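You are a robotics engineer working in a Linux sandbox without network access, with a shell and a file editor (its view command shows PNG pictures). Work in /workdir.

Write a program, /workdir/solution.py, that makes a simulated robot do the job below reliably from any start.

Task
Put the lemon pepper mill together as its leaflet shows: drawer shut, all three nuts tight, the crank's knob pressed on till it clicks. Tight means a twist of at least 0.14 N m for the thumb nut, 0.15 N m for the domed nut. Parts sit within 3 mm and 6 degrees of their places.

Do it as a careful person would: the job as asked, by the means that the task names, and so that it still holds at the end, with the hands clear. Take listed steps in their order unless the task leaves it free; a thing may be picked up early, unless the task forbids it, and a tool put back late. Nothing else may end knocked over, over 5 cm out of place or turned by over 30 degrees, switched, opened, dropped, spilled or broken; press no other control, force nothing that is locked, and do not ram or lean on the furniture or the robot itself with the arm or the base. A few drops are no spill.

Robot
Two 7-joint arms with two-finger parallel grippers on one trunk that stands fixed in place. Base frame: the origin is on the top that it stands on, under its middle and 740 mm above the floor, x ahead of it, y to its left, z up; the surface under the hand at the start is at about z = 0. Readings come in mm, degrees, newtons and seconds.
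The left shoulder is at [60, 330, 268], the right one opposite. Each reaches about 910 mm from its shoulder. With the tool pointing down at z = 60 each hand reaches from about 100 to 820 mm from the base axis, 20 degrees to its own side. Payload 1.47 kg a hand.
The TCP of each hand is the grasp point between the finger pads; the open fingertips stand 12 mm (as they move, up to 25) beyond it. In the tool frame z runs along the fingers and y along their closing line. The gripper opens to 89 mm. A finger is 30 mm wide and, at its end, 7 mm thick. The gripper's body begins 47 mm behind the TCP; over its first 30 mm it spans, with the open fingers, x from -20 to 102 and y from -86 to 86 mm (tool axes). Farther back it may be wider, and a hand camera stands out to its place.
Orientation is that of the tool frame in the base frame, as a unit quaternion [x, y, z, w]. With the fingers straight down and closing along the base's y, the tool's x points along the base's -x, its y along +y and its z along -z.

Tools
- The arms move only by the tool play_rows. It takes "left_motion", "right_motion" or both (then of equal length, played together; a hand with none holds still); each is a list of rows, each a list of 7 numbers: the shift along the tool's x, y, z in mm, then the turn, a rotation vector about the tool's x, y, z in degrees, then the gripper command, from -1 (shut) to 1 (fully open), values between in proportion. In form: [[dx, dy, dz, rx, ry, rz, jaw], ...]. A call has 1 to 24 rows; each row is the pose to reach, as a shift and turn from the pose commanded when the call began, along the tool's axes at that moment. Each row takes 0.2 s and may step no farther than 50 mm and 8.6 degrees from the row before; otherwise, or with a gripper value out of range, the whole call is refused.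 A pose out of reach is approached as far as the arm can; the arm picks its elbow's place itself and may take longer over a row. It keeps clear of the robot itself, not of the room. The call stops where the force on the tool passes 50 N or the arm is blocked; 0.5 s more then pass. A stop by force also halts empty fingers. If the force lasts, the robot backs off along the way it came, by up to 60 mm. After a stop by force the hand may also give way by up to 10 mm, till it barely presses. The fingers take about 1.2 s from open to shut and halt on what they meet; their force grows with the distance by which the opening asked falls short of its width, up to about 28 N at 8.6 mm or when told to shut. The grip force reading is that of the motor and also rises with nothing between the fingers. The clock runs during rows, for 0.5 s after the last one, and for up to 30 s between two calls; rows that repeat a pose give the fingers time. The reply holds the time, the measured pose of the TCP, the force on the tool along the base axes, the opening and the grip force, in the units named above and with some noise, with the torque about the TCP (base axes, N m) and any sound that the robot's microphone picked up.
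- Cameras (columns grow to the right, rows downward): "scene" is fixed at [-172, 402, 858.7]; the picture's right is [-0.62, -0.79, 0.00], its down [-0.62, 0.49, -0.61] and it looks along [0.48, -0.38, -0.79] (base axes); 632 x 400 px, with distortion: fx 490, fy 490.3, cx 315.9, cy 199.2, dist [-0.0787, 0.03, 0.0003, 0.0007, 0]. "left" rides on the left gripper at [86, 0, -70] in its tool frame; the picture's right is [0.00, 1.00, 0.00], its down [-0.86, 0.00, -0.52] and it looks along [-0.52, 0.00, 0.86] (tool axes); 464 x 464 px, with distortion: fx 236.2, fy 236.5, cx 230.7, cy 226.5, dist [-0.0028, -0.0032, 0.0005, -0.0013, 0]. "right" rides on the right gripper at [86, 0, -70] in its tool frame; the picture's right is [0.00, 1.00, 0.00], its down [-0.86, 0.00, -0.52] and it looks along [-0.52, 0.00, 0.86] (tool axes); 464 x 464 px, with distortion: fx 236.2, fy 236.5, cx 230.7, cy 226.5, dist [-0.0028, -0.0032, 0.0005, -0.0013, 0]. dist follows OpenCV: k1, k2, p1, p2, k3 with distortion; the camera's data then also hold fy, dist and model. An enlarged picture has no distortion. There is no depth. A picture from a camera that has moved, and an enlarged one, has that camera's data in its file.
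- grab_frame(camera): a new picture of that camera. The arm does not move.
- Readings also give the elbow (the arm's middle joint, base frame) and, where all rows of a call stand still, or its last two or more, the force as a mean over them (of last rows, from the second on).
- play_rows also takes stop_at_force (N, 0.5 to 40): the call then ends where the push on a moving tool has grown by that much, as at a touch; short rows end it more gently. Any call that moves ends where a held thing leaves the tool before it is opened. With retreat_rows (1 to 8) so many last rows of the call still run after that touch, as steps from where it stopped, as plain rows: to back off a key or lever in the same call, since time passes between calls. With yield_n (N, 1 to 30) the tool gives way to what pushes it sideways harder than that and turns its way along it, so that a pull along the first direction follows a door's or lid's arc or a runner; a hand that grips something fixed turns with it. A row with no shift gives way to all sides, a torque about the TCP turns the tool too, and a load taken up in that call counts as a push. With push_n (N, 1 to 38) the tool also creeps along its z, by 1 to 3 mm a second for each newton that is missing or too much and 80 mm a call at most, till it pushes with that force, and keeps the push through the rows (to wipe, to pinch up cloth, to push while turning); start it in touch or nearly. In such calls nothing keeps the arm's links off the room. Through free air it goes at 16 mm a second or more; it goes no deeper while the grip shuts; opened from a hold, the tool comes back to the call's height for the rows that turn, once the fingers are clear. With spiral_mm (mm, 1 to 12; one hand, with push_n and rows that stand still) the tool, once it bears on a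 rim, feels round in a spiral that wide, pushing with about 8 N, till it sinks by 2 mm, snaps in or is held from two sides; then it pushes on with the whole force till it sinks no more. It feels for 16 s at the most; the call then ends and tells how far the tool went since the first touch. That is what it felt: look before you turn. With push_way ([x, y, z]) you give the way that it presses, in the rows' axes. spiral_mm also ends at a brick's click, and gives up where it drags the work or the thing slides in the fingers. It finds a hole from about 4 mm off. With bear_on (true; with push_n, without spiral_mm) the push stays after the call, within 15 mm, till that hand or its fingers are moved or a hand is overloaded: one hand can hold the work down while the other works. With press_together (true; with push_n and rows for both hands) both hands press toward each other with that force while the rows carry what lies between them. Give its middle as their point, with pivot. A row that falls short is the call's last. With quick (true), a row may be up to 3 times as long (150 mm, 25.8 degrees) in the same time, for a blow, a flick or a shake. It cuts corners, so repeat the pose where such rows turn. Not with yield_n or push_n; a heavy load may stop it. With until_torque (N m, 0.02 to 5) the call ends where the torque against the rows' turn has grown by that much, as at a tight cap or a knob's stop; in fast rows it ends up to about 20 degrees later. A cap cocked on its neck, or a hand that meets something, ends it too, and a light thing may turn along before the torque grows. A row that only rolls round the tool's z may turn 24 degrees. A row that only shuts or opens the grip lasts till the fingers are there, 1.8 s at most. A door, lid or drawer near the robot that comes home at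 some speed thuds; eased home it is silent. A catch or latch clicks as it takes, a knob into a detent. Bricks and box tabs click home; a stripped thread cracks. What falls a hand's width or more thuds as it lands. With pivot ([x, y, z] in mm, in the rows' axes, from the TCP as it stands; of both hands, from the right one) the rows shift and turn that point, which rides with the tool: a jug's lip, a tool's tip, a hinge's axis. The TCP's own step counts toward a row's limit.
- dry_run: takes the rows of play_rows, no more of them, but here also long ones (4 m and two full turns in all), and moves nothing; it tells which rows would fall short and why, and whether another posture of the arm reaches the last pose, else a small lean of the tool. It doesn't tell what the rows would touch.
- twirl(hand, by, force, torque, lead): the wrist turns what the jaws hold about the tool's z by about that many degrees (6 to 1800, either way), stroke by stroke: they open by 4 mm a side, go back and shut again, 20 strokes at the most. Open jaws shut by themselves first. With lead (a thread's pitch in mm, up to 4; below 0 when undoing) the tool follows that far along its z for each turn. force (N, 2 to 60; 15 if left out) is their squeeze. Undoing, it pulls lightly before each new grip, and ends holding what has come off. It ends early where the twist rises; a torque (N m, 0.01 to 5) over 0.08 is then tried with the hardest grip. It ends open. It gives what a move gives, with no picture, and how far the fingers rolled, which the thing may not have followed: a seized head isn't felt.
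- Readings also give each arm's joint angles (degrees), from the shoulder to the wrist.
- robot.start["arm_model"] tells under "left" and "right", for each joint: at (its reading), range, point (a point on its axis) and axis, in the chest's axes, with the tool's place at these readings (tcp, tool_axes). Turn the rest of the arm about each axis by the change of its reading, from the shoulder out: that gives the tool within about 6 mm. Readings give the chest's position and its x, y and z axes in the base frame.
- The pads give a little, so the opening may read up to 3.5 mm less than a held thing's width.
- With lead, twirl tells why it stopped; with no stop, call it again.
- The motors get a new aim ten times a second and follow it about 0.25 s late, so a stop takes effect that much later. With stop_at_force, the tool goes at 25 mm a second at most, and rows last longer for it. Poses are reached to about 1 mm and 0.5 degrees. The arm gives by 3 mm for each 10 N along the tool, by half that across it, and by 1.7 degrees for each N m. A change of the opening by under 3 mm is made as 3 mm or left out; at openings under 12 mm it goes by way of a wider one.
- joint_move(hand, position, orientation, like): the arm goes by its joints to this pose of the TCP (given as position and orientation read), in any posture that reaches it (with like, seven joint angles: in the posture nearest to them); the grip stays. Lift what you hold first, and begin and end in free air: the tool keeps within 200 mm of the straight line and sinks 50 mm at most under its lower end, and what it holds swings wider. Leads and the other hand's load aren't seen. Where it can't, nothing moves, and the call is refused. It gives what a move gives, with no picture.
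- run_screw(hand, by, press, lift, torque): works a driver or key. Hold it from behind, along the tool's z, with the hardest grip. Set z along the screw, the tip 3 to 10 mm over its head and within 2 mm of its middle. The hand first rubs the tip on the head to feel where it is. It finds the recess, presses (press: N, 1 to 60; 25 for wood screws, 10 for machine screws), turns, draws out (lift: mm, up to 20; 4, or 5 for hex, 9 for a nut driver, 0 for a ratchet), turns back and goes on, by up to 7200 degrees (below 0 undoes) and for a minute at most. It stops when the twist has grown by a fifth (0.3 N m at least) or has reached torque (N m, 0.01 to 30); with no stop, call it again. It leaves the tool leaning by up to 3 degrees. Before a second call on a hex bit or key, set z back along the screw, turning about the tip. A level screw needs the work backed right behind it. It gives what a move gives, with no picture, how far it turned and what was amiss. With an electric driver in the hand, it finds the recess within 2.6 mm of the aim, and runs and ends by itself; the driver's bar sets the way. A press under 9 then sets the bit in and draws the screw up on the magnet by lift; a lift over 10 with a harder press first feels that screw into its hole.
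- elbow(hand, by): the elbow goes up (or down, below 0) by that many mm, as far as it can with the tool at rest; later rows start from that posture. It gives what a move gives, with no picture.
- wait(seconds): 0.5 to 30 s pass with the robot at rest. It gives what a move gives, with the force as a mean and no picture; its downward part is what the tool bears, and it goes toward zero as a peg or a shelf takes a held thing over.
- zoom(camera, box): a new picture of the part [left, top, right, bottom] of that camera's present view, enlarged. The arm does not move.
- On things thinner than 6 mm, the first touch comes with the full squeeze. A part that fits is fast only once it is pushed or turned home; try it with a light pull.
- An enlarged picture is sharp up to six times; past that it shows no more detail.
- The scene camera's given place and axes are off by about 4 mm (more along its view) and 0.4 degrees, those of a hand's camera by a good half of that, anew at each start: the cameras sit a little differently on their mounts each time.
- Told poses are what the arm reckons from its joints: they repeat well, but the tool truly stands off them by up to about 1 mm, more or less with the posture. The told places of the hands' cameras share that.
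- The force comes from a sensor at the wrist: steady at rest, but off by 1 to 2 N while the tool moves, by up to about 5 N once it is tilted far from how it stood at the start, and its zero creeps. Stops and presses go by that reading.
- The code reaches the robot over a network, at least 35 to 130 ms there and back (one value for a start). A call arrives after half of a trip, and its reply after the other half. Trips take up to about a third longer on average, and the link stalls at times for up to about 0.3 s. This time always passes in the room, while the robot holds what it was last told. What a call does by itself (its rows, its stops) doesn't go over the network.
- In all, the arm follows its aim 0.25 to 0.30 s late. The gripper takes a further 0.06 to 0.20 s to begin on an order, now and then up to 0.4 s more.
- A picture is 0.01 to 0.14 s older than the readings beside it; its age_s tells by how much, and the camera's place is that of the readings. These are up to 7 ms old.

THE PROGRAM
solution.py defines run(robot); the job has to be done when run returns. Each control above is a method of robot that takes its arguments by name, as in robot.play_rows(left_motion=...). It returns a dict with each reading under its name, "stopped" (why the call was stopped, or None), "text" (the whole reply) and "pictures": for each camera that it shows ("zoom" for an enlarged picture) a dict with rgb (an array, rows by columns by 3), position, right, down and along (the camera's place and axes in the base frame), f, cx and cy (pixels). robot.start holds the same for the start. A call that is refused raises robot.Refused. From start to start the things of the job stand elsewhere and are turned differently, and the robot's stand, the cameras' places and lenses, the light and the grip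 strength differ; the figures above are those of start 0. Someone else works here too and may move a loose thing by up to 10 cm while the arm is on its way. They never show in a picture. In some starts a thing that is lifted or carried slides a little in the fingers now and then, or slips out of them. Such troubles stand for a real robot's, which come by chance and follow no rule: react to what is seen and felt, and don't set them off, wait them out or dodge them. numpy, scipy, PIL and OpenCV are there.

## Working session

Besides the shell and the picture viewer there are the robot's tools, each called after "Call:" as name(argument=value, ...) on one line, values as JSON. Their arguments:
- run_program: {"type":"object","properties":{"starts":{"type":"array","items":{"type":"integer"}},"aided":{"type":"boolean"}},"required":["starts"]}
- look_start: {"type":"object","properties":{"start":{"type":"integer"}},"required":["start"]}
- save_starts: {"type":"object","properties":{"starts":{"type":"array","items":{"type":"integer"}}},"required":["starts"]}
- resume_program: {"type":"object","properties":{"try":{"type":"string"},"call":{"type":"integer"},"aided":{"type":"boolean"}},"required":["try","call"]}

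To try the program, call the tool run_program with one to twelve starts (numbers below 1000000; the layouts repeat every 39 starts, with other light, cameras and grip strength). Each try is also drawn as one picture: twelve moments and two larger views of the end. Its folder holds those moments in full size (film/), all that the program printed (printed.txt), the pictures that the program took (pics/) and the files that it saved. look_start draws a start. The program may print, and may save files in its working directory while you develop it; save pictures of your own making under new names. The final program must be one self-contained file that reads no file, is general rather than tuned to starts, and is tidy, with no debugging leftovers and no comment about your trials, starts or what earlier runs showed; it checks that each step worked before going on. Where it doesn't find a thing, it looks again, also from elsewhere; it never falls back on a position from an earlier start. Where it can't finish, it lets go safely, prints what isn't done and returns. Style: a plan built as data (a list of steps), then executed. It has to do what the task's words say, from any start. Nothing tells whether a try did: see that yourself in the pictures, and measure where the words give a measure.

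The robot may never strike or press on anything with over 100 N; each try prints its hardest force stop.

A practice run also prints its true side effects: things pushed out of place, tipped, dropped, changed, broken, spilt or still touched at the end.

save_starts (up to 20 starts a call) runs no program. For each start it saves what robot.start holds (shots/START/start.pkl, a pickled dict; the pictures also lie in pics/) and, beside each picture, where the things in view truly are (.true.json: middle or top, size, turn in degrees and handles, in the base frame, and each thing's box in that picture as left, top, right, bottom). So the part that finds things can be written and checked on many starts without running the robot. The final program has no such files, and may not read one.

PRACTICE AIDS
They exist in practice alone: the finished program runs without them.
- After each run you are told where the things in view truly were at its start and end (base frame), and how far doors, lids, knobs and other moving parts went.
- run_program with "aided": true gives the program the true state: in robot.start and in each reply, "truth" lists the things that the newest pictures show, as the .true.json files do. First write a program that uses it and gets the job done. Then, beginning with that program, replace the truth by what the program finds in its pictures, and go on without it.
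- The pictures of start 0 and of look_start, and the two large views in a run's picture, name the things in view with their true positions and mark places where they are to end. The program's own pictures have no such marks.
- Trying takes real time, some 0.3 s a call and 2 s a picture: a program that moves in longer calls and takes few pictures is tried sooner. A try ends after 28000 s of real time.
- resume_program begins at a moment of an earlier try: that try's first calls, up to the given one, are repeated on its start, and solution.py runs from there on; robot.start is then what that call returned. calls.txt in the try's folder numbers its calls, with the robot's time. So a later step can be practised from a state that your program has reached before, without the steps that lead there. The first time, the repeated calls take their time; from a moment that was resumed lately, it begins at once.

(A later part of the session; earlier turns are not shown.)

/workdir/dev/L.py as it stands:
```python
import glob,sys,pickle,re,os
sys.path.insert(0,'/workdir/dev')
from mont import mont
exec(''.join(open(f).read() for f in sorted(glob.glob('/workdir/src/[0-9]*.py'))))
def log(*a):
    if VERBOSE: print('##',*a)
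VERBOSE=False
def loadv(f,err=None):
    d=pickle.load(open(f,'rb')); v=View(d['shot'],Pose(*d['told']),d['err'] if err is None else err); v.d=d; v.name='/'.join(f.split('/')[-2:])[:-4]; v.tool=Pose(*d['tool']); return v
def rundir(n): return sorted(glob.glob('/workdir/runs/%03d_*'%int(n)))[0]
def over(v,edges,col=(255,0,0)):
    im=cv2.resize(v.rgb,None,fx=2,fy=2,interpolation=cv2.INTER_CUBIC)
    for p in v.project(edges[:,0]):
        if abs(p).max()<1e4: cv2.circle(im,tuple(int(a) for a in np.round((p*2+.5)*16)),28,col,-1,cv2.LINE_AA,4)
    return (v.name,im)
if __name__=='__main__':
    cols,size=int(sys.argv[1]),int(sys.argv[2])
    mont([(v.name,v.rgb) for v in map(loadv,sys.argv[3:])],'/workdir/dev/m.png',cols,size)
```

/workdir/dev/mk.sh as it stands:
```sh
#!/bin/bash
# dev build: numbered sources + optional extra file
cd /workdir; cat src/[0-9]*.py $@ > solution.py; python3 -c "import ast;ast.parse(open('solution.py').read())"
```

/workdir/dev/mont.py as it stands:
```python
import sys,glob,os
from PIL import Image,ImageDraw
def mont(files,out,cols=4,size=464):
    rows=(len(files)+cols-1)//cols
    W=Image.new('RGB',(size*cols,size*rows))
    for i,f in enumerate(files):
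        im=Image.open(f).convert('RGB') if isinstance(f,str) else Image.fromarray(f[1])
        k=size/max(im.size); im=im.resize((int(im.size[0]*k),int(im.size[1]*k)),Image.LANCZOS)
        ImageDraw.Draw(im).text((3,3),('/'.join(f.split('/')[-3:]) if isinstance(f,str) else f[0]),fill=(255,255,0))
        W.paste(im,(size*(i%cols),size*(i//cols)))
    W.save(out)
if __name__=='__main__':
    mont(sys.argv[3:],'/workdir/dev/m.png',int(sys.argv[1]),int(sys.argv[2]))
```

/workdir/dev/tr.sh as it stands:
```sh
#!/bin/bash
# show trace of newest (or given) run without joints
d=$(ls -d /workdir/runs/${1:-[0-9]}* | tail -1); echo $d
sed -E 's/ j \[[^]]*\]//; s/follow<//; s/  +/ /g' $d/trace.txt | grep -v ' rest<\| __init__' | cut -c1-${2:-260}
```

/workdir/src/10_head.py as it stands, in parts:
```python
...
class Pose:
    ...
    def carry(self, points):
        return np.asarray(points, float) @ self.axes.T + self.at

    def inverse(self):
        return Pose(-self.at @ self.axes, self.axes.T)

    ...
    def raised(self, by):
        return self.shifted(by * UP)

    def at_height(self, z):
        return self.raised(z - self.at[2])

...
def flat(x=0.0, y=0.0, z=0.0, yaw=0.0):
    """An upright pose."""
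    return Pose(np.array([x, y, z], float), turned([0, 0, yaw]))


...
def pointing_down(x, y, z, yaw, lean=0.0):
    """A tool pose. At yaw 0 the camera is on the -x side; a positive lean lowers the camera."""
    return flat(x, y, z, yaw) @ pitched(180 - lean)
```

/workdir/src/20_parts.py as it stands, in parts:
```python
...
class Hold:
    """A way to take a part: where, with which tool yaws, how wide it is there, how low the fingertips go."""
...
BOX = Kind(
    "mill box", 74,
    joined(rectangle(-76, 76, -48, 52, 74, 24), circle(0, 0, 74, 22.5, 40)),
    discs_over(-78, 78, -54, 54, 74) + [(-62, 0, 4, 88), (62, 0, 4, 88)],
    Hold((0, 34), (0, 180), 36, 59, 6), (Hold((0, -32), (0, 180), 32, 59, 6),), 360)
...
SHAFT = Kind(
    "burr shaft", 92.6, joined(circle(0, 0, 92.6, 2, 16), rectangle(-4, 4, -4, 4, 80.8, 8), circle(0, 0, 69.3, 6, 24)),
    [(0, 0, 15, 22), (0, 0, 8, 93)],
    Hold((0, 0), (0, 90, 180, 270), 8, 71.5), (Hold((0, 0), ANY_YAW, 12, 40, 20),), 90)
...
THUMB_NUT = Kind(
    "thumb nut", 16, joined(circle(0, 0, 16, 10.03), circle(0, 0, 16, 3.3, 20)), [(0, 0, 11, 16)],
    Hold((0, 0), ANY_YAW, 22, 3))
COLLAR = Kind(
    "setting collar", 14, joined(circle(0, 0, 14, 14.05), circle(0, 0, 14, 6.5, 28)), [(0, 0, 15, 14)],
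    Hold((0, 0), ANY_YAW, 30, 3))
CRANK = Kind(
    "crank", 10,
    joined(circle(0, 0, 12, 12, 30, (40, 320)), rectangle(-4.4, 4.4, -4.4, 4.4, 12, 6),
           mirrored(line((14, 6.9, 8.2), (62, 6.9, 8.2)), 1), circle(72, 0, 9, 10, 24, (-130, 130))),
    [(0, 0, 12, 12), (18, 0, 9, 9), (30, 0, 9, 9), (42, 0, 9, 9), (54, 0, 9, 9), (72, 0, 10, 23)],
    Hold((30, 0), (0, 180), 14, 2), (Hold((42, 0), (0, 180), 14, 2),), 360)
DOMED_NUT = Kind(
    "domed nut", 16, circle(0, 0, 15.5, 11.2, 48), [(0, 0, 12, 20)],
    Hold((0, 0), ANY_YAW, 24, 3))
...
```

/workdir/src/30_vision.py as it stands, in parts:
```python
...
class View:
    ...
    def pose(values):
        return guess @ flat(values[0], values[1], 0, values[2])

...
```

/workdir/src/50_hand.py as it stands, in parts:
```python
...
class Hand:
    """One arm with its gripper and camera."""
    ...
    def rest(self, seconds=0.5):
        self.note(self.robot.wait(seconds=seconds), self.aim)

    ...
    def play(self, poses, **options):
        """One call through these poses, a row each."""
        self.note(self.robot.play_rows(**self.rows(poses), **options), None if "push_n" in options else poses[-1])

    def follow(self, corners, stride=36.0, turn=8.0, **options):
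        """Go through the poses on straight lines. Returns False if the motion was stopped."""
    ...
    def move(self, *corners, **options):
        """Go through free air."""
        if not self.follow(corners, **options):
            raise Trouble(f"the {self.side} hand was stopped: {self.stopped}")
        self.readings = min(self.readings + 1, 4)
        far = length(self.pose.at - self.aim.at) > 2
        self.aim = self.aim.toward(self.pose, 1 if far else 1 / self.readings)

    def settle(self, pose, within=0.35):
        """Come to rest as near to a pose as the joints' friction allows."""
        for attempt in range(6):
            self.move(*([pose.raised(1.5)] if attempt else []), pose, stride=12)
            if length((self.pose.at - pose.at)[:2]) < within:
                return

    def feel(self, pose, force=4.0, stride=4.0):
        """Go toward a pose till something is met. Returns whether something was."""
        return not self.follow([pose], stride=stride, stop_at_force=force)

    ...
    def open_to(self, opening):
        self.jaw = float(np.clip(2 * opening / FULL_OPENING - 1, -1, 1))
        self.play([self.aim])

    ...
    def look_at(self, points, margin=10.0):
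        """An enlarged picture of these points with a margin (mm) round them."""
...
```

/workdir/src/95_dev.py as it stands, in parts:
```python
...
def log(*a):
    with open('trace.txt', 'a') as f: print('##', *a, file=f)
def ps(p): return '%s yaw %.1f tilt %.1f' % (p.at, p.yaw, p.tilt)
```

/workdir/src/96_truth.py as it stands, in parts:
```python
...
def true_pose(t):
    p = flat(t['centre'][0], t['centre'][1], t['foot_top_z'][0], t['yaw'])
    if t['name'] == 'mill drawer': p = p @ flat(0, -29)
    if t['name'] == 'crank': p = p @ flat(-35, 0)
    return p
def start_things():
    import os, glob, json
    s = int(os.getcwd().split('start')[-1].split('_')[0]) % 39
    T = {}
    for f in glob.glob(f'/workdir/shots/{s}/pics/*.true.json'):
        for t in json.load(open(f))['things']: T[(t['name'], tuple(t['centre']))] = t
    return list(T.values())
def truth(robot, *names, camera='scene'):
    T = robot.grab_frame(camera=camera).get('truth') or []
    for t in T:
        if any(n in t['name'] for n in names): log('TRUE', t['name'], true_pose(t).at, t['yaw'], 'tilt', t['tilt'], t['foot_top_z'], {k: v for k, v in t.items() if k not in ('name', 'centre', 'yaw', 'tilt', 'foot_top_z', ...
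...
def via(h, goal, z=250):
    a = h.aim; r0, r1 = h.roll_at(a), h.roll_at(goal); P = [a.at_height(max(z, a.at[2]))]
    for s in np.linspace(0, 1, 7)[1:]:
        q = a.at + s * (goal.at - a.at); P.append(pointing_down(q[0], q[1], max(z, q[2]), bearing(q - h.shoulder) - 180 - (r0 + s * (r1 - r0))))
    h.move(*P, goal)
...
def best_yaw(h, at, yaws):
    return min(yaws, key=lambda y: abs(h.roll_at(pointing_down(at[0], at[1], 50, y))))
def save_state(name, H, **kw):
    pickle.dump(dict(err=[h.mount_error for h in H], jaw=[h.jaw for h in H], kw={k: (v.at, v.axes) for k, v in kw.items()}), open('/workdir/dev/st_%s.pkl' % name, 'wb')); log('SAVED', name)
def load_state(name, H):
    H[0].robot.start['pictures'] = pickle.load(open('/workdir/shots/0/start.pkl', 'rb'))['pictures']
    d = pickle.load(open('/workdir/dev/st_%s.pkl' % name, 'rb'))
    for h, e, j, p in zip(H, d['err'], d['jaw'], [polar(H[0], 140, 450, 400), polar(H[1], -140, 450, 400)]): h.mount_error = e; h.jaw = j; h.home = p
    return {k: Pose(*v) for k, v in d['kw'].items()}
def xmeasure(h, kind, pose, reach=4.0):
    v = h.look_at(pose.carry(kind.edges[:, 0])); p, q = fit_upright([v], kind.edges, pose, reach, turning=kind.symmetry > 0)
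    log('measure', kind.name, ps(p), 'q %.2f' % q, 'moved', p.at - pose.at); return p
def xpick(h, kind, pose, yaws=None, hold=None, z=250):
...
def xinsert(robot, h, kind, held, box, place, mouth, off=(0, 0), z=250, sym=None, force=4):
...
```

View /workdir/runs/020_start37/film.png

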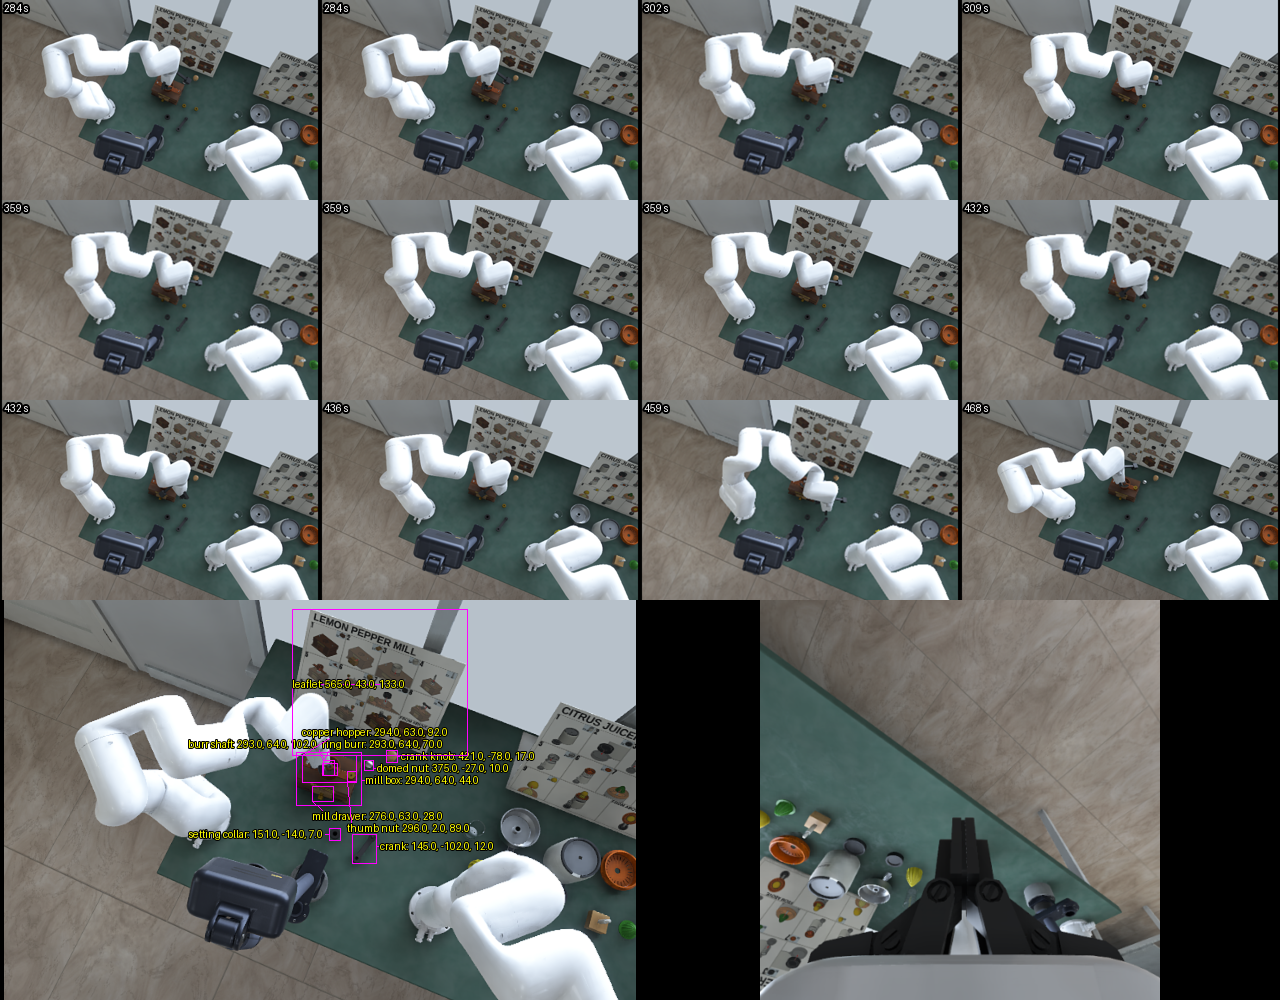

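View /workdir/dev/m.png

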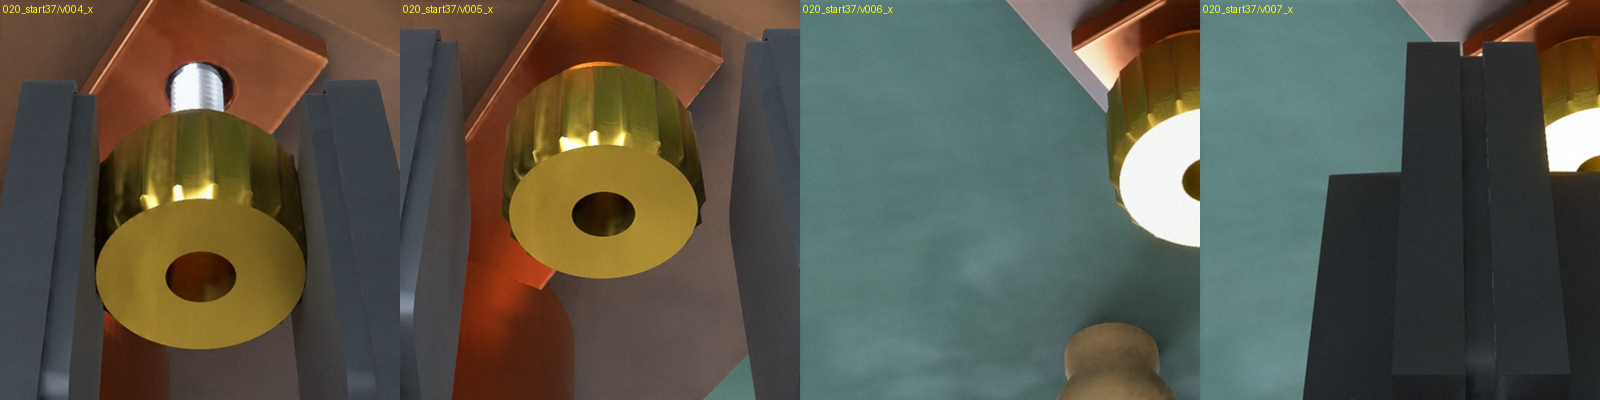

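```bash
cd /workdir && cat > src/x_4.py <<'EOF'
def run(robot):
    H=[Hand(robot,'left'),Hand(robot,'right')]; S=load_state('c',H); box=S['box']
    N=[true_pose(t) for t in start_things() if t['name']=='thumb nut']
    h=H[0]; box=S['boxl']
    for nut,x,off in zip(N,(62,-62),(0,1.5)):
        held=xpick(h,THUMB_NUT,nut,z=200,hold=Hold((0,0),(0,90,180,270),22,6))
        place=flat(x,0,78)
        y=best_yaw(h,box.carry([x,0,0]),[box.yaw,box.yaw+180]); k=y-(box@place@held.inverse()).yaw; place=place@flat(0,0,0,k)
        def tool(dz): return box@place@flat(off,0,dz)@held.inverse()
        def where(): return ps((box@place).inverse()@h.pose@held)
        via(h,tool(40),200); xmeasure(h,THUMB_NUT,h.pose@held,2)
        h.settle(tool(13)); h.look_at(box.carry([[x,0,78],[x,0,110]]))
        log('met',h.feel(tool(2),3,.6),where()); truth(robot,'box','thumb')
        if (h.pose@held).at[2]>85.5:
            h.play([h.aim] * 3, push_n=3, spiral_mm=3); log('spiral', where()); truth(robot,'box','thumb')
        h.follow([h.aim@flat(0,0,.2,60)],turn=15); log(where()); truth(robot,'box','thumb')
        h.open_to(29); p=xmeasure(h,THUMB_NUT,(h.pose@held).at_height(84),2); c=pointing_down(*p.at[:2],84+6+25.7,y); h.settle(c); z=0
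        h.move(c@flat(0,0,0,-65),turn=23)
        for i in range(22):
            h.open_to(0)
            ok=h.follow([c@flat(0,0,z+.36,65)],turn=13,until_torque=0.07)
            if not ok: break
            z+=.36; h.open_to(29); h.move(c@flat(0,0,z,-65),turn=23)
        h.rest(); log(h.torque); truth(robot,'box','thumb')
        h.open_to(29); h.move(c@flat(0,0,z,-45),turn=23); h.rest(); log('zero',h.torque); h.open_to(0)
        for i in range(14):
            h.follow([h.aim@flat(0,0,0,4)],turn=2); h.rest(); log(h.pose.yaw,h.torque,h.force); truth(robot,'thumb')
            if abs(h.torque[2])>.25: break
        h.open_to(29)
        h.move(h.aim.raised(60)); box=xmeasure(h,BOX,box); truth(robot,'box','thumb')
    save_state('d',H,box=box,boxl=box)
EOF
dev/mk.sh src/x_4.py
```

```text
(no output)
```

Call:
resume_program(try="018_start37", call=186, aided=true)

```text
start 37: the program crashed; ended at 494 s after 152 calls; force stops 0; side effects: pm nut0 is still touched; picture: runs/021_start37/film.png
truly, at the start (base frame, mm): mill box middle [289.0, 43.0, 44.0], turned -92.0 degrees; mill drawer middle [85.0, 182.0, 20.0], turned 53.0 degrees; ring burr middle [371.0, 348.0, 14.0], turned -160.0 degrees; burr shaft middle [289.0, 277.0, 46.0], turned 37.0 degrees; copper hopper middle [378.0, 224.0, 18.0], turned 83.0 degrees; setting collar middle [151.0, -14.0, 7.0], turned 61.0 degrees; crank middle [145.0, -102.0, 12.0], turned -15.0 degrees; thumb nut middle [253.0, -143.0, 8.0], turned 49.0 degrees; thumb nut middle [245.0, -75.0, 8.0], turned 145.0 degrees; domed nut middle [375.0, -27.0, 10.0], turned 98.0 degrees; crank knob middle [421.0, -78.0, 17.0], turned -57.0 degrees; leaflet middle [565.0, 43.0, 133.0], turned -90.0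 degrees; juice glass middle [300.0, -360.0, 31.0], turned -90.0 degrees
truly, at the end (base frame, mm): mill box middle [290.0, 43.0, 44.0], turned -92.0 degrees; mill drawer middle [272.0, 43.0, 28.0], turned -92.0 degrees; ring burr middle [289.0, 42.0, 70.0], turned 148.0 degrees; burr shaft middle [290.0, 42.0, 102.0], turned -5.0 degrees; copper hopper middle [289.0, 42.0, 92.0], turned 88.0 degrees; setting collar middle [151.0, -14.0, 7.0], turned 61.0 degrees; crank middle [145.0, -102.0, 12.0], turned -15.0 degrees; thumb nut middle [245.0, -75.0, 8.0], turned 145.0 degrees; domed nut middle [375.0, -27.0, 10.0], turned 98.0 degrees; crank knob middle [421.0, -78.0, 17.0], turned -57.0 degrees; juice glass middle [300.0, -360.0, 31.0], turned -90.0 degrees; large cone middle [210.0, -410.0, 28.0], turned -90.0 degrees; leaflet middle [565.0, 43.0, 133.0], turned -90.0 degrees; spouted juice bowl middle [338.0, -475.0, 20.0], turned -90.0 degrees; drip coaster middle [190.0, -500.0, 8.0], turned -90.0 degrees
Traceback (most recent call last):
  File "solution.py", line 613, in run
    held=xpick(h,THUMB_NUT,nut,z=200,hold=Hold((0,0),(0,90,180,270),22,6))
  File "solution.py", line 582, in xpick
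    h.move((pose @ G).raised(up)); log('met', h.feel((pose @ G).raised(1.5), 5)); h.settle(pose @ G); h.open_to(0)
                                                                                  ~~~~~~~~^^^^^^^^^^
  File "solution.py", line 459, in settle
    self.move(*([pose.raised(1.5)] if attempt else []), pose, stride=12)
    ~~~~~~~~~^^^^^^^^^^^^^^^^^^^^^^^^^^^^^^^^^^^^^^^^^^^^^^^^^^^^^^^^^^^
  File "solution.py", line 450, in move
    if not self.follow(corners, **options):
           ~~~~~~~~~~~^^^^^^^^^^^^^^^^^^^^
  File "solution.py", line 445, in follow
    raise Trouble(f"the {self.side} arm fell short of its pose")
<run_path>.Trouble: the left arm fell short of its pose
```

```bash
cd /workdir && dev/tr.sh "" 400 | grep -v 'calib \[.*yaw.*F\|park\|PIC\|settle\|via\|xpick\|245. -75\|open_to\| move \| rest ' | sed 's/: the force on the tool changed by as much.*//' | tail -n 150
```

```text
/workdir/runs/021_start37
## measure thumb nut [ 252.91 -143.32 0. ] yaw 49.0 tilt 0.0 q 0.98 moved [-0.09 -0.32 0. ]
## met False
## measure thumb nut [ 252.69 -143.16 0. ] yaw 49.0 tilt 0.0 q 1.00 moved [-0.22 0.15 0. ]
## measure thumb nut [287.33 -18.38 117.5 ] yaw -2.0 tilt 0.2 q 1.00 moved [ 0.13 0.14 -0. ]
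t: 310.8 l feel [287. -19.6 118. ] yaw 87.9 F [-0.3 0.2 -0.6] T [-0.02 -0.03 0. ] w 22.1 stopped in row 10 (left hand)
## met True [ 0.03 -0.33 8.7 ] yaw 0.2 tilt 0.2
## TRUE mill box [289. 43. 0.] -92.0 tilt 0 [0.0, 88.0] {}
## TRUE thumb nut [287. -20. 87.] -2.0 tilt 0 [87.0, 103.0] {}
t: 315.2 l [287.1 -19.6 115.3] yaw 87.9 F [-0.4 -0.4 0.7] T [ 0.01 -0.03 -0.01] w 22.1 the left tool went since the first touch: [0.0, -0.1, 0.0] | stopped in row 3 (left hand): it sank and bears again, or is held from two sides; the commanded pose is now the measured one
## spiral [ 0.08 -0.19 6. ] yaw 0.2 tilt 0.2
## TRUE mill box [289. 42. 0.] -92.0 tilt 0 [0.0, 88.0] {}
## TRUE thumb nut [287. -20. 84.] -2.0 tilt 0 [84.0, 100.0] {}
t: 317.0 l follow [287. -19.6 115.1] yaw 27.9 F [-0.6 0.3 0.5] T [-0.01 -0.06 0.02] w 22.1 
## [ 0.28 -0.25 5.8 ] yaw -59.8 tilt 0.2
## TRUE mill box [289. 42. 0.] -92.0 tilt 0 [0.0, 88.0] {}
## TRUE thumb nut [287. -20. 84.] -62.0 tilt 0 [84.0, 100.0] {}
## measure thumb nut [287.06 -19.41 84. ] yaw -62.0 tilt 0.2 q 1.00 moved [-0.11 -0.04 -0. ]
t: 327.6 l follow [286.8 -19.6 115.4] yaw 22.6 F [-0.4 0. 0.1] T [ 0.01 -0.02 -0.02] w 21.6 
t: 335.3 l follow [287. -19.5 114.9] yaw 22.7 F [ 0.1 -0.1 -0.2] T [ 0.02 -0.01 -0.01] w 20.5 
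t: 344.1 l follow [286.8 -19.6 114.2] yaw 22.5 F [-0.3 0.3 0.1] T [0. 0. 0.02] w 20.5 
t: 352.4 l follow [286.8 -19.8 114.6] yaw 22.5 F [-0.1 0.1 0.2] T [-0.02 0. 0.02] w 20.5 
t: 360.2 l follow [287.3 -19.1 113.7] yaw 22.6 F [-0.4 -0.2 0.3] T [ 0.01 -0.06 0.01] w 20.5 
t: 368.6 l follow [286.9 -19.6 113.1] yaw 22.8 F [-0.4 0.2 0.1] T [-0.02 -0.04 0. ] w 20.5 
t: 375.9 l follow [287. -19.5 113.1] yaw 22.5 F [-0.1 0. -0.2] T [ 0. -0.02 0.02] w 20.5 
t: 383.4 l follow [287.3 -19.2 112.5] yaw 22.4 F [-0.2 0. 0.2] T [ 0. -0.04 0.02] w 20.5 
t: 390.9 l follow [287.2 -19.3 112.7] yaw 22.5 F [-0.2 0.2 0. ] T [-0.04 -0.03 -0.01] w 20.5 
t: 398.3 l follow [287.3 -19.2 112.1] yaw 22.1 F [-0.4 0.4 0.4] T [-0.01 -0.03 -0.02] w 20.5 
t: 405.0 l follow [287.2 -19.4 111.6] yaw 22.3 F [ 0.1 -0.2 -0.1] T [-0.05 -0.01 -0.03] w 20.5 
t: 412.2 l follow [287.2 -19.3 112. ] yaw 22.3 F [-0.2 0.3 0.1] T [-0.02 -0.04 0. ] w 21.2 
t: 419.9 l follow [286.7 -19.6 111.1] yaw 22.6 F [-0.6 0.7 0.3] T [ 0. -0.03 -0.02] w 21.6 
t: 426.9 l follow [287.2 -19.4 110.3] yaw 22.6 F [ 0.4 -0.1 -0.1] T [-0.02 -0.04 -0.02] w 21.6 
t: 434.5 l follow [287.1 -19.4 110.8] yaw 22.6 F [-0.9 1. 2.4] T [0.01 0. 0.02] w 22.1 
t: 442.5 l follow [287. -19.4 109.7] yaw 41.3 F [-0.2 0.5 0.3] T [-0.04 -0.03 -0.06] w 22.1 stopped in row 10 (left hand): the torque grew by the amount asked; the commanded pose is now the measured one
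## [-0.04 -0.02 -0.02]
## TRUE mill box [289. 42. 0.] -92.0 tilt 0 [0.0, 88.0] {}
## TRUE thumb nut [287. -20. 78.] -1.0 tilt 0 [78.0, 94.0] {}
## zero [-0.02 -0.05 0. ]
t: 450.2 l follow [286.8 -19.2 110.4] yaw 129.1 F [-0.4 0.2 0. ] T [-0.06 -0.02 0.04] w 22.1 
## 129.07323766999002 [ 0. -0.04 0.03] [-0.2 0. -0.2]
## TRUE thumb nut [287. -20. 78.] -5.0 tilt 0 [78.0, 94.0] {}
t: 452.4 l follow [286.8 -19.2 110.4] yaw 125.1 F [-0.3 0.3 0.1] T [-0.03 -0.05 0.07] w 22.1 
## 124.97383068738782 [-0.03 -0.06 0.03] [-0.3 0.2 0. ]
## TRUE thumb nut [287. -20. 78.] -9.0 tilt 0 [78.0, 94.0] {}
t: 454.6 l follow [286.8 -19.2 110.4] yaw 121.0 F [-0.1 0.2 -0.3] T [-0.03 -0.03 0.09] w 22.1 
## 120.92238632637935 [-0.02 -0.04 0.03] [-0.3 0.3 0. ]
## TRUE thumb nut [287. -20. 78.] -13.0 tilt 0 [78.0, 94.0] {}
t: 457.0 l follow [286.8 -19.2 110.4] yaw 117.2 F [-0.1 0.2 -0.2] T [-0.03 -0.01 0.13] w 22.1 
## 117.07020181440305 [-0.06 -0.03 0.04] [-0.3 0.6 0. ]
## TRUE thumb nut [287. -20. 78.] -16.0 tilt 0 [78.0, 94.0] {}
t: 459.4 l follow [286.8 -19.1 110.3] yaw 113.2 F [-0.2 0.3 -0.1] T [-0.05 0. 0.1 ] w 22.1 
## 113.09684984335132 [-0.08 0.04 0.04] [0. 0.5 0.1]
## TRUE thumb nut [287. -20. 78.] -17.0 tilt 0 [78.0, 94.0] {}
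t: 461.8 l follow [286.9 -19.1 110.3] yaw 109.1 F [-0.6 0.4 0.2] T [-0.04 -0.07 0.06] w 21.6 
## 108.96456704010131 [-0.01 -0.08 -0.01] [-0.4 0.5 0.2]
## TRUE thumb nut [287. -20. 78.] -17.0 tilt 0 [78.0, 94.0] {}
t: 464.1 l follow [286.9 -19.1 110.3] yaw 105.0 F [-0.4 0.2 -0.1] T [-0.03 -0.06 0.03] w 21.2 
## 104.95362665789094 [-0.03 -0.07 0. ] [-0.4 0.3 0. ]
## TRUE thumb nut [287. -20. 78.] -17.0 tilt 0 [78.0, 94.0] {}
t: 466.6 l follow [286.9 -19.1 110.3] yaw 100.7 F [-0.1 0.3 0.1] T [ 0. -0.04 -0.06] w 20.7 
## 100.87292637755229 [ 0.01 -0.04 -0.05] [0.2 0.2 0.1]
## TRUE thumb nut [287. -20. 78.] -17.0 tilt 0 [78.0, 94.0] {}
t: 468.8 l follow [286.9 -19. 110.3] yaw 97.0 F [-0.3 0.2 -0.1] T [-0.04 -0.02 0.08] w 20.5 
## 96.894830637935 [-0.03 -0.01 0.04] [ 0.1 0.4 -0.2]
## TRUE thumb nut [287. -20. 78.] -17.0 tilt 0 [78.0, 94.0] {}
t: 471.0 l follow [286.9 -19. 110.3] yaw 93.2 F [-0.5 0.8 0.5] T [-0.03 -0.05 0.12] w 20.5 
## 93.07879964881658 [-0.05 -0.01 0.06] [-0.2 0.4 -0.2]
## TRUE thumb nut [287. -20. 78.] -19.0 tilt 0 [78.0, 94.0] {}
t: 473.2 l follow [286.9 -19. 110.3] yaw 89.4 F [-0.2 -0.3 -0.1] T [ 0. -0.07 0.16] w 20.5 
## 89.10920195029956 [-0.05 -0.03 0.09] [-0.4 0.4 -0.1]
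## TRUE thumb nut [287. -20. 78.] -22.0 tilt 0 [78.0, 94.0] {}
t: 475.5 l follow [287. -18.9 110.2] yaw 85.5 F [-0.3 0.1 -0.2] T [-0.01 -0.05 0.27] w 20.5 
## 85.21800184052506 [-0.04 -0.02 0.12] [-0.1 0.4 0.1]
## TRUE thumb nut [287. -20. 78.] -26.0 tilt 0 [78.0, 94.0] {}
t: 477.7 l follow [287. -18.8 110.2] yaw 81.3 F [-0.5 0.4 0.1] T [-0.04 -0.05 0.3 ] w 20.7 
## 81.07824688606547 [ 0. -0.07 0.14] [-0.1 0.1 -0.2]
## TRUE thumb nut [287. -20. 78.] -29.0 tilt 0 [78.0, 94.0] {}
t: 479.9 l follow [287.5 -18.6 110.3] yaw 77.4 F [-0.1 -0.2 0.1] T [-0.07 -0.03 0.32] w 20.7 
## 77.17645547851237 [-0.05 -0.04 0.19] [-0.2 0.6 0. ]
## TRUE thumb nut [287. -20. 78.] -31.0 tilt 0 [78.0, 94.0] {}
## measure mill box [289.61 42.49 0. ] yaw -92.3 tilt 0.0 q 0.46 moved [ 0.19 -0.36 0. ]
## TRUE mill box [289. 42. 0.] -92.0 tilt 0 [0.0, 88.0] {}
## TRUE thumb nut [287. -20. 78.] -31.0 tilt 0 [78.0, 94.0] {}
## measure thumb nut [244.36 -75.07 0. ] yaw 145.0 tilt 0.0 q 0.98 moved [-0.64 -0.07 0. ]
## met True
```

```bash
cd /workdir && grep -n ' 48[0-9]\.[0-9] s' runs/021_start37/calls.txt; cat > src/x_5.py <<'EOF'
def run(robot):
    H=[Hand(robot,'left'),Hand(robot,'right')]; S=load_state('c',H)
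    T={t['name']:true_pose(t) for t in start_things()}
    h=H[0]; box=flat(289.5,42.4,0,-92.3); h.jaw=-.3
    held=xpick(h,COLLAR,T['setting collar'],z=220)
    xinsert(robot,h,COLLAR,held,box,flat(0,0,110),39,z=220)
    h.open_to(42); h.move(h.aim.raised(60)); xmeasure(h,COLLAR,box@flat(0,0,110)); truth(robot,'box','collar','shaft')
    sh=xmeasure(h,SHAFT,flat(289.5,42.4,56,-5))
    held=xpick(h,CRANK,T['crank'],z=220)
    xinsert(robot,h,CRANK,held,box,flat(0,0,126,-2.7),23,z=220,sym=360)
    h.open_to(26); h.move(h.aim.raised(60)); xmeasure(h,CRANK,box@flat(0,0,126)); truth(robot,'box','crank','shaft')
    save_state('e',H,box=box)
    held=xpick(h,DOMED_NUT,T['domed nut'],z=220,yaws=[-98+0,-98+180])
    tool,where=xinsert(robot,h,DOMED_NUT,held,box,flat(0,0,138),11,z=220)
    truth(robot,'box','crank','shaft','domed')
    c=h.aim; z=0
    h.follow([c@flat(0,0,.2,100)],turn=15); log(where()); truth(robot,'crank','shaft','domed')
    for i in range(12):
        h.open_to(32); h.move(c@flat(0,0,z,-110),turn=23); h.open_to(0)
        ok=h.follow([c@flat(0,0,z+.6,110)],turn=13,until_torque=0.07); z+=.6; truth(robot,'crank','domed')
        if not ok: break
    h.open_to(32); h.move(h.aim.raised(50)); xmeasure(h,DOMED_NUT,box@flat(0,0,138))
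EOF
dev/mk.sh src/x_5.py
```

```text
325:325 480.9 s wait
326:326 481.0 s grab_frame
327:327 482.1 s play_rows
328:328 483.1 s play_rows
329:329 484.1 s wait
330:330 484.2 s zoom
331:331 484.3 s grab_frame
332:332 488.6 s play_rows
333:333 489.8 s play_rows
```

Call:
resume_program(try="021_start37", call=331, aided=true)

```text
start 37: the program crashed; ended at 593 s after 89 calls; force stops 0; side effects: none; picture: runs/022_start37/film.png
truly, at the start (base frame, mm): mill box middle [289.0, 43.0, 44.0], turned -92.0 degrees; mill drawer middle [85.0, 182.0, 20.0], turned 53.0 degrees; ring burr middle [371.0, 348.0, 14.0], turned -160.0 degrees; burr shaft middle [289.0, 277.0, 46.0], turned 37.0 degrees; copper hopper middle [378.0, 224.0, 18.0], turned 83.0 degrees; setting collar middle [151.0, -14.0, 7.0], turned 61.0 degrees; crank middle [145.0, -102.0, 12.0], turned -15.0 degrees; thumb nut middle [253.0, -143.0, 8.0], turned 49.0 degrees; thumb nut middle [245.0, -75.0, 8.0], turned 145.0 degrees; domed nut middle [375.0, -27.0, 10.0], turned 98.0 degrees; crank knob middle [421.0, -78.0, 17.0], turned -57.0 degrees; leaflet middle [565.0, 43.0, 133.0], turned -90.0 degrees; juice glass middle [300.0, -360.0, 31.0], turned -90.0 degrees
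truly, at the end (base frame, mm): mill box middle [289.0, 42.0, 44.0], turned -92.0 degrees; mill drawer middle [271.0, 43.0, 28.0], turned -92.0 degrees; ring burr middle [290.0, 42.0, 70.0], turned 148.0 degrees; burr shaft middle [290.0, 42.0, 102.0], turned -91.0 degrees; copper hopper middle [289.0, 42.0, 92.0], turned 88.0 degrees; setting collar middle [290.0, 42.0, 117.0], turned 87.0 degrees; crank middle [254.0, 43.0, 134.0], turned 179.0 degrees; thumb nut middle [287.0, -20.0, 86.0], turned -31.0 degrees; thumb nut middle [245.0, -75.0, 8.0], turned 145.0 degrees; domed nut middle [289.0, 42.0, 153.0], turned -57.0 degrees; crank knob middle [421.0, -78.0, 17.0], turned -57.0 degrees; leaflet middle [565.0, 43.0, 133.0], turned -90.0 degrees; juice glass middle [300.0, -360.0, 31.0], turned -90.0 degrees
Traceback (most recent call last):
  File "solution.py", line 626, in run
    h.open_to(32); h.move(c@flat(0,0,z,-110),turn=23); h.open_to(0)
                   ~~~~~~^^^^^^^^^^^^^^^^^^^^^^^^^^^^
  File "solution.py", line 450, in move
    if not self.follow(corners, **options):
           ~~~~~~~~~~~^^^^^^^^^^^^^^^^^^^^
  File "solution.py", line 445, in follow
    raise Trouble(f"the {self.side} arm fell short of its pose")
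<run_path>.Trouble: the left arm fell short of its pose
```

```bash
cd /workdir && dev/tr.sh "" 400 | grep -v 'calib \[.*yaw.*F\|park\|PIC\|settle\|via\|move<xpick\|feel<xpick\|245. -75\| move \| rest ' | sed 's/: the force on the tool changed by as much.*//' | tail -n 150;  python3 dev/L.py 6 320 runs/022_start37/v*.pkl
```

```text
/workdir/runs/022_start37
t: 488.8 l open_to<xpick [151. -13.6 50.9] yaw 105.8 F [-0.1 0.2 -0.1] T [-0.01 -0.02 -0.01] w 46.0 
## measure setting collar [151.48 -13.25 0. ] yaw 61.0 tilt 0.0 q 0.97 moved [0.48 0.75 0. ]
## met False
t: 494.9 l open_to<xpick [151.3 -13.2 28.5] yaw 105.8 F [-0.1 0.3 0.2] T [-0.03 0. -0.01] w 29.9 
## measure setting collar [151.4 -13.48 0. ] yaw 61.0 tilt 0.0 q 1.00 moved [-0.08 -0.23 0. ]
## measure setting collar [290.05 42.06 189.5 ] yaw 87.6 tilt 0.2 q 0.97 moved [-0.31 -0.1 -0. ]
## in hand [ 0.26 -0.04 28.5 ] yaw 44.8 tilt 179.8 was [ 0.24 0.03 28.5 ] yaw 44.8 tilt 179.9
## measure mill box [290.82 42.53 0. ] yaw -92.3 tilt 0.0 q 0.64 moved [1.32 0.13 0. ]
t: 502.5 l move<xinsert [288.8 42. 186.1] yaw 132.5 F [-0.4 0.4 -0.4] T [-0.04 -0.05 0. ] w 29.9 
## [-0.06 0.4 41.5 ] yaw -0.2 tilt 0.2
t: 510.3 l feel<xinsert [289.4 42.7 174.6] yaw 132.4 F [-0.2 0.3 -0.2] T [-0.02 -0.03 -0.01] w 29.9 
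## mouth False [-0.09 -0.08 36.1 ] yaw -0.2 tilt 0.3
t: 515.1 l feel<xinsert [289.6 42.2 138.8] yaw 132.4 F [-0.1 0.4 0.9] T [-0.03 -0.01 0. ] w 29.9 stopped in row 20 (left hand)
## seat True [-0.53 -0.32 0.3 ] yaw -0.2 tilt 0.2
t: 516.1 l open_to [289.6 42.2 138.7] yaw 132.4 F [-0.2 0.3 0.1] T [-0.04 -0.03 0. ] w 42.1 
## measure setting collar [289.69 42.16 110. ] yaw -92.3 tilt 0.0 q 0.72 moved [ 0.19 -0.24 0. ]
## TRUE mill box [289. 42. 0.] -92.0 tilt 0 [0.0, 88.0] {}
## TRUE burr shaft [290. 42. 56.] -5.0 tilt 0 [56.0, 149.0] {}
## TRUE setting collar [290. 42. 110.] 87.0 tilt 0 [110.0, 124.0] {}
## measure burr shaft [289.88 41.84 56. ] yaw -5.4 tilt 0.0 q 0.56 moved [ 0.38 -0.56 0. ]
t: 524.7 l open_to<xpick [ 140.5 -100.3 46.7] yaw 165.1 F [-0.3 0.2 -0.1] T [-0.02 -0.05 0. ] w 29.9 
## measure crank [111.61 -92.81 0. ] yaw -15.2 tilt 0.0 q 0.93 moved [0.42 0.13 0. ]
## met False
t: 531.6 l open_to<xpick [ 140.8 -100.8 27.3] yaw 165.1 F [-0.2 0.3 -0.2] T [-0.03 -0.06 0.01] w 14.0 
## measure crank [111.43 -92.93 0. ] yaw -14.9 tilt 0.0 q 0.72 moved [-0.18 -0.13 0. ]
## measure crank [289.99 42.94 189.43] yaw -95.4 tilt 0.2 q 0.72 moved [ 0.22 -0.27 0. ]
## in hand [-30.29 -0.21 27.27] yaw -179.8 tilt 179.8 was [-30.34 0.01 27.37] yaw 179.9 tilt 179.8
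## measure mill box [289.5 42.56 0. ] yaw -92.3 tilt 0.0 q 0.57 moved [-0. 0.16 0. ]
t: 540.6 l move<xinsert [286.4 12.1 184.7] yaw 84.7 F [-0.5 0.4 -0.6] T [-0.05 -0.07 -0.01] w 14.0 
## [ 0.38 -0.25 25.13] yaw 0.3 tilt 0.2
t: 546.1 l feel<xinsert [286.3 12. 173. ] yaw 85.2 F [-0.2 0.4 -0.9] T [-0.05 -0.03 0. ] w 14.0 
## mouth False [ 0.22 -0.67 19.63] yaw 0.3 tilt 0.2
t: 549.3 l feel<xinsert [286.9 11.9 153.2] yaw 85.2 F [0.1 0.3 0.4] T [-0.03 -0.05 -0.01] w 14.0 stopped in row 12 (left hand)
## seat True [ 0.27 -0.06 -0.17] yaw 0.3 tilt 0.2
t: 550.5 l open_to [286.9 12. 153.1] yaw 85.2 F [-0.1 0.5 0.1] T [-0.07 -0.02 0. ] w 26.5 
## measure crank [289.57 42.86 126. ] yaw -95.3 tilt 0.0 q 0.66 moved [0.07 0.46 0. ]
## TRUE mill box [289. 42. 0.] -92.0 tilt 0 [0.0, 88.0] {}
## TRUE burr shaft [290. 42. 56.] -5.0 tilt 0 [56.0, 149.0] {}
## TRUE crank [289.05 40.87 118. ] -95.0 tilt 6 [118.0, 151.0] {}
## TRUE crank knob [421. -78. 0.] -57.0 tilt 0 [0.0, 33.0] {}
## SAVED e
t: 559.5 l open_to<xpick [375.1 -26.3 53.5] yaw -180.0 F [ 0. 0.3 -0.3] T [-0.03 0. 0. ] w 40.5 
## measure domed nut [374.78 -26.83 0. ] yaw 98.0 tilt 0.0 q 0.69 moved [-0.22 0.17 0. ]
## met False
t: 569.8 l open_to<xpick [375. -27. 28.] yaw -180.0 F [0. 0.4 0. ] T [-0.06 -0.02 0. ] w 23.7 
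## measure domed nut [374.37 -26.87 0. ] yaw 98.0 tilt 0.0 q 0.67 moved [-0.41 -0.04 0. ]
## measure domed nut [288.9 42.57 188.7 ] yaw 42.9 tilt 0.2 q 0.71 moved [-0.06 -0.15 0. ]
## in hand [-0.74 0.06 28. ] yaw 82.0 tilt 179.7 was [-0.74 -0.02 28. ] yaw 82.0 tilt 179.7
## measure mill box [289.52 42.68 0. ] yaw -92.3 tilt 0.0 q 0.72 moved [0.02 0.28 0. ]
t: 578.7 l move<xinsert [289.2 41.6 184.6] yaw 124.8 F [-0.1 0.4 -0.4] T [-0.06 -0.02 0. ] w 23.7 
## [ 0.28 -0.06 13.8 ] yaw -0.4 tilt 0.1
t: 584.4 l feel<xinsert [289. 42. 173.7] yaw 124.3 F [-0.1 0.5 -0.4] T [-0.06 -0.01 0. ] w 23.7 
## mouth False [-0.46 0.62 7.7 ] yaw -0.4 tilt 0.1
t: 585.8 l feel<xinsert [289.5 41.7 171.3] yaw 124.3 F [-0.4 0.5 0.3] T [-0.05 -0.04 0. ] w 23.7 stopped in row 4 (left hand)
## seat True [-0.29 0.06 5.3 ] yaw -0.4 tilt 0.1
## TRUE mill box [289. 42. 0.] -92.0 tilt 0 [0.0, 88.0] {}
## TRUE burr shaft [289. 42. 56.] -5.0 tilt 0 [56.0, 149.0] {}
## TRUE crank [289.05 40.87 117. ] -95.0 tilt 7 [117.0, 151.0] {}
## TRUE domed nut [290. 41. 143.] 43.0 tilt 0 [143.0, 163.0] {}
## TRUE crank knob [421. -78. 0.] -57.0 tilt 0 [0.0, 33.0] {}
t: 587.9 l follow [289.4 41.8 171.3] yaw 24.5 F [-0.3 0.4 0.1] T [-0.03 -0.01 0. ] w 23.7 
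## [ 0.32 -0.68 5.31] yaw -100.2 tilt 0.5
## TRUE burr shaft [290. 42. 56.] -91.0 tilt 1 [56.0, 149.0] {}
## TRUE crank [288.99 41.39 117. ] 179.0 tilt 7 [117.0, 151.0] {}
## TRUE domed nut [289. 42. 143.] -57.0 tilt 1 [143.0, 163.0] {}
## TRUE crank knob [421. -78. 0.] -57.0 tilt 0 [0.0, 33.0] {}
t: 589.2 l open_to [289.4 41.8 171.2] yaw 24.6 F [-0.4 0.1 -0.1] T [-0.02 -0.05 0. ] w 31.5 
```

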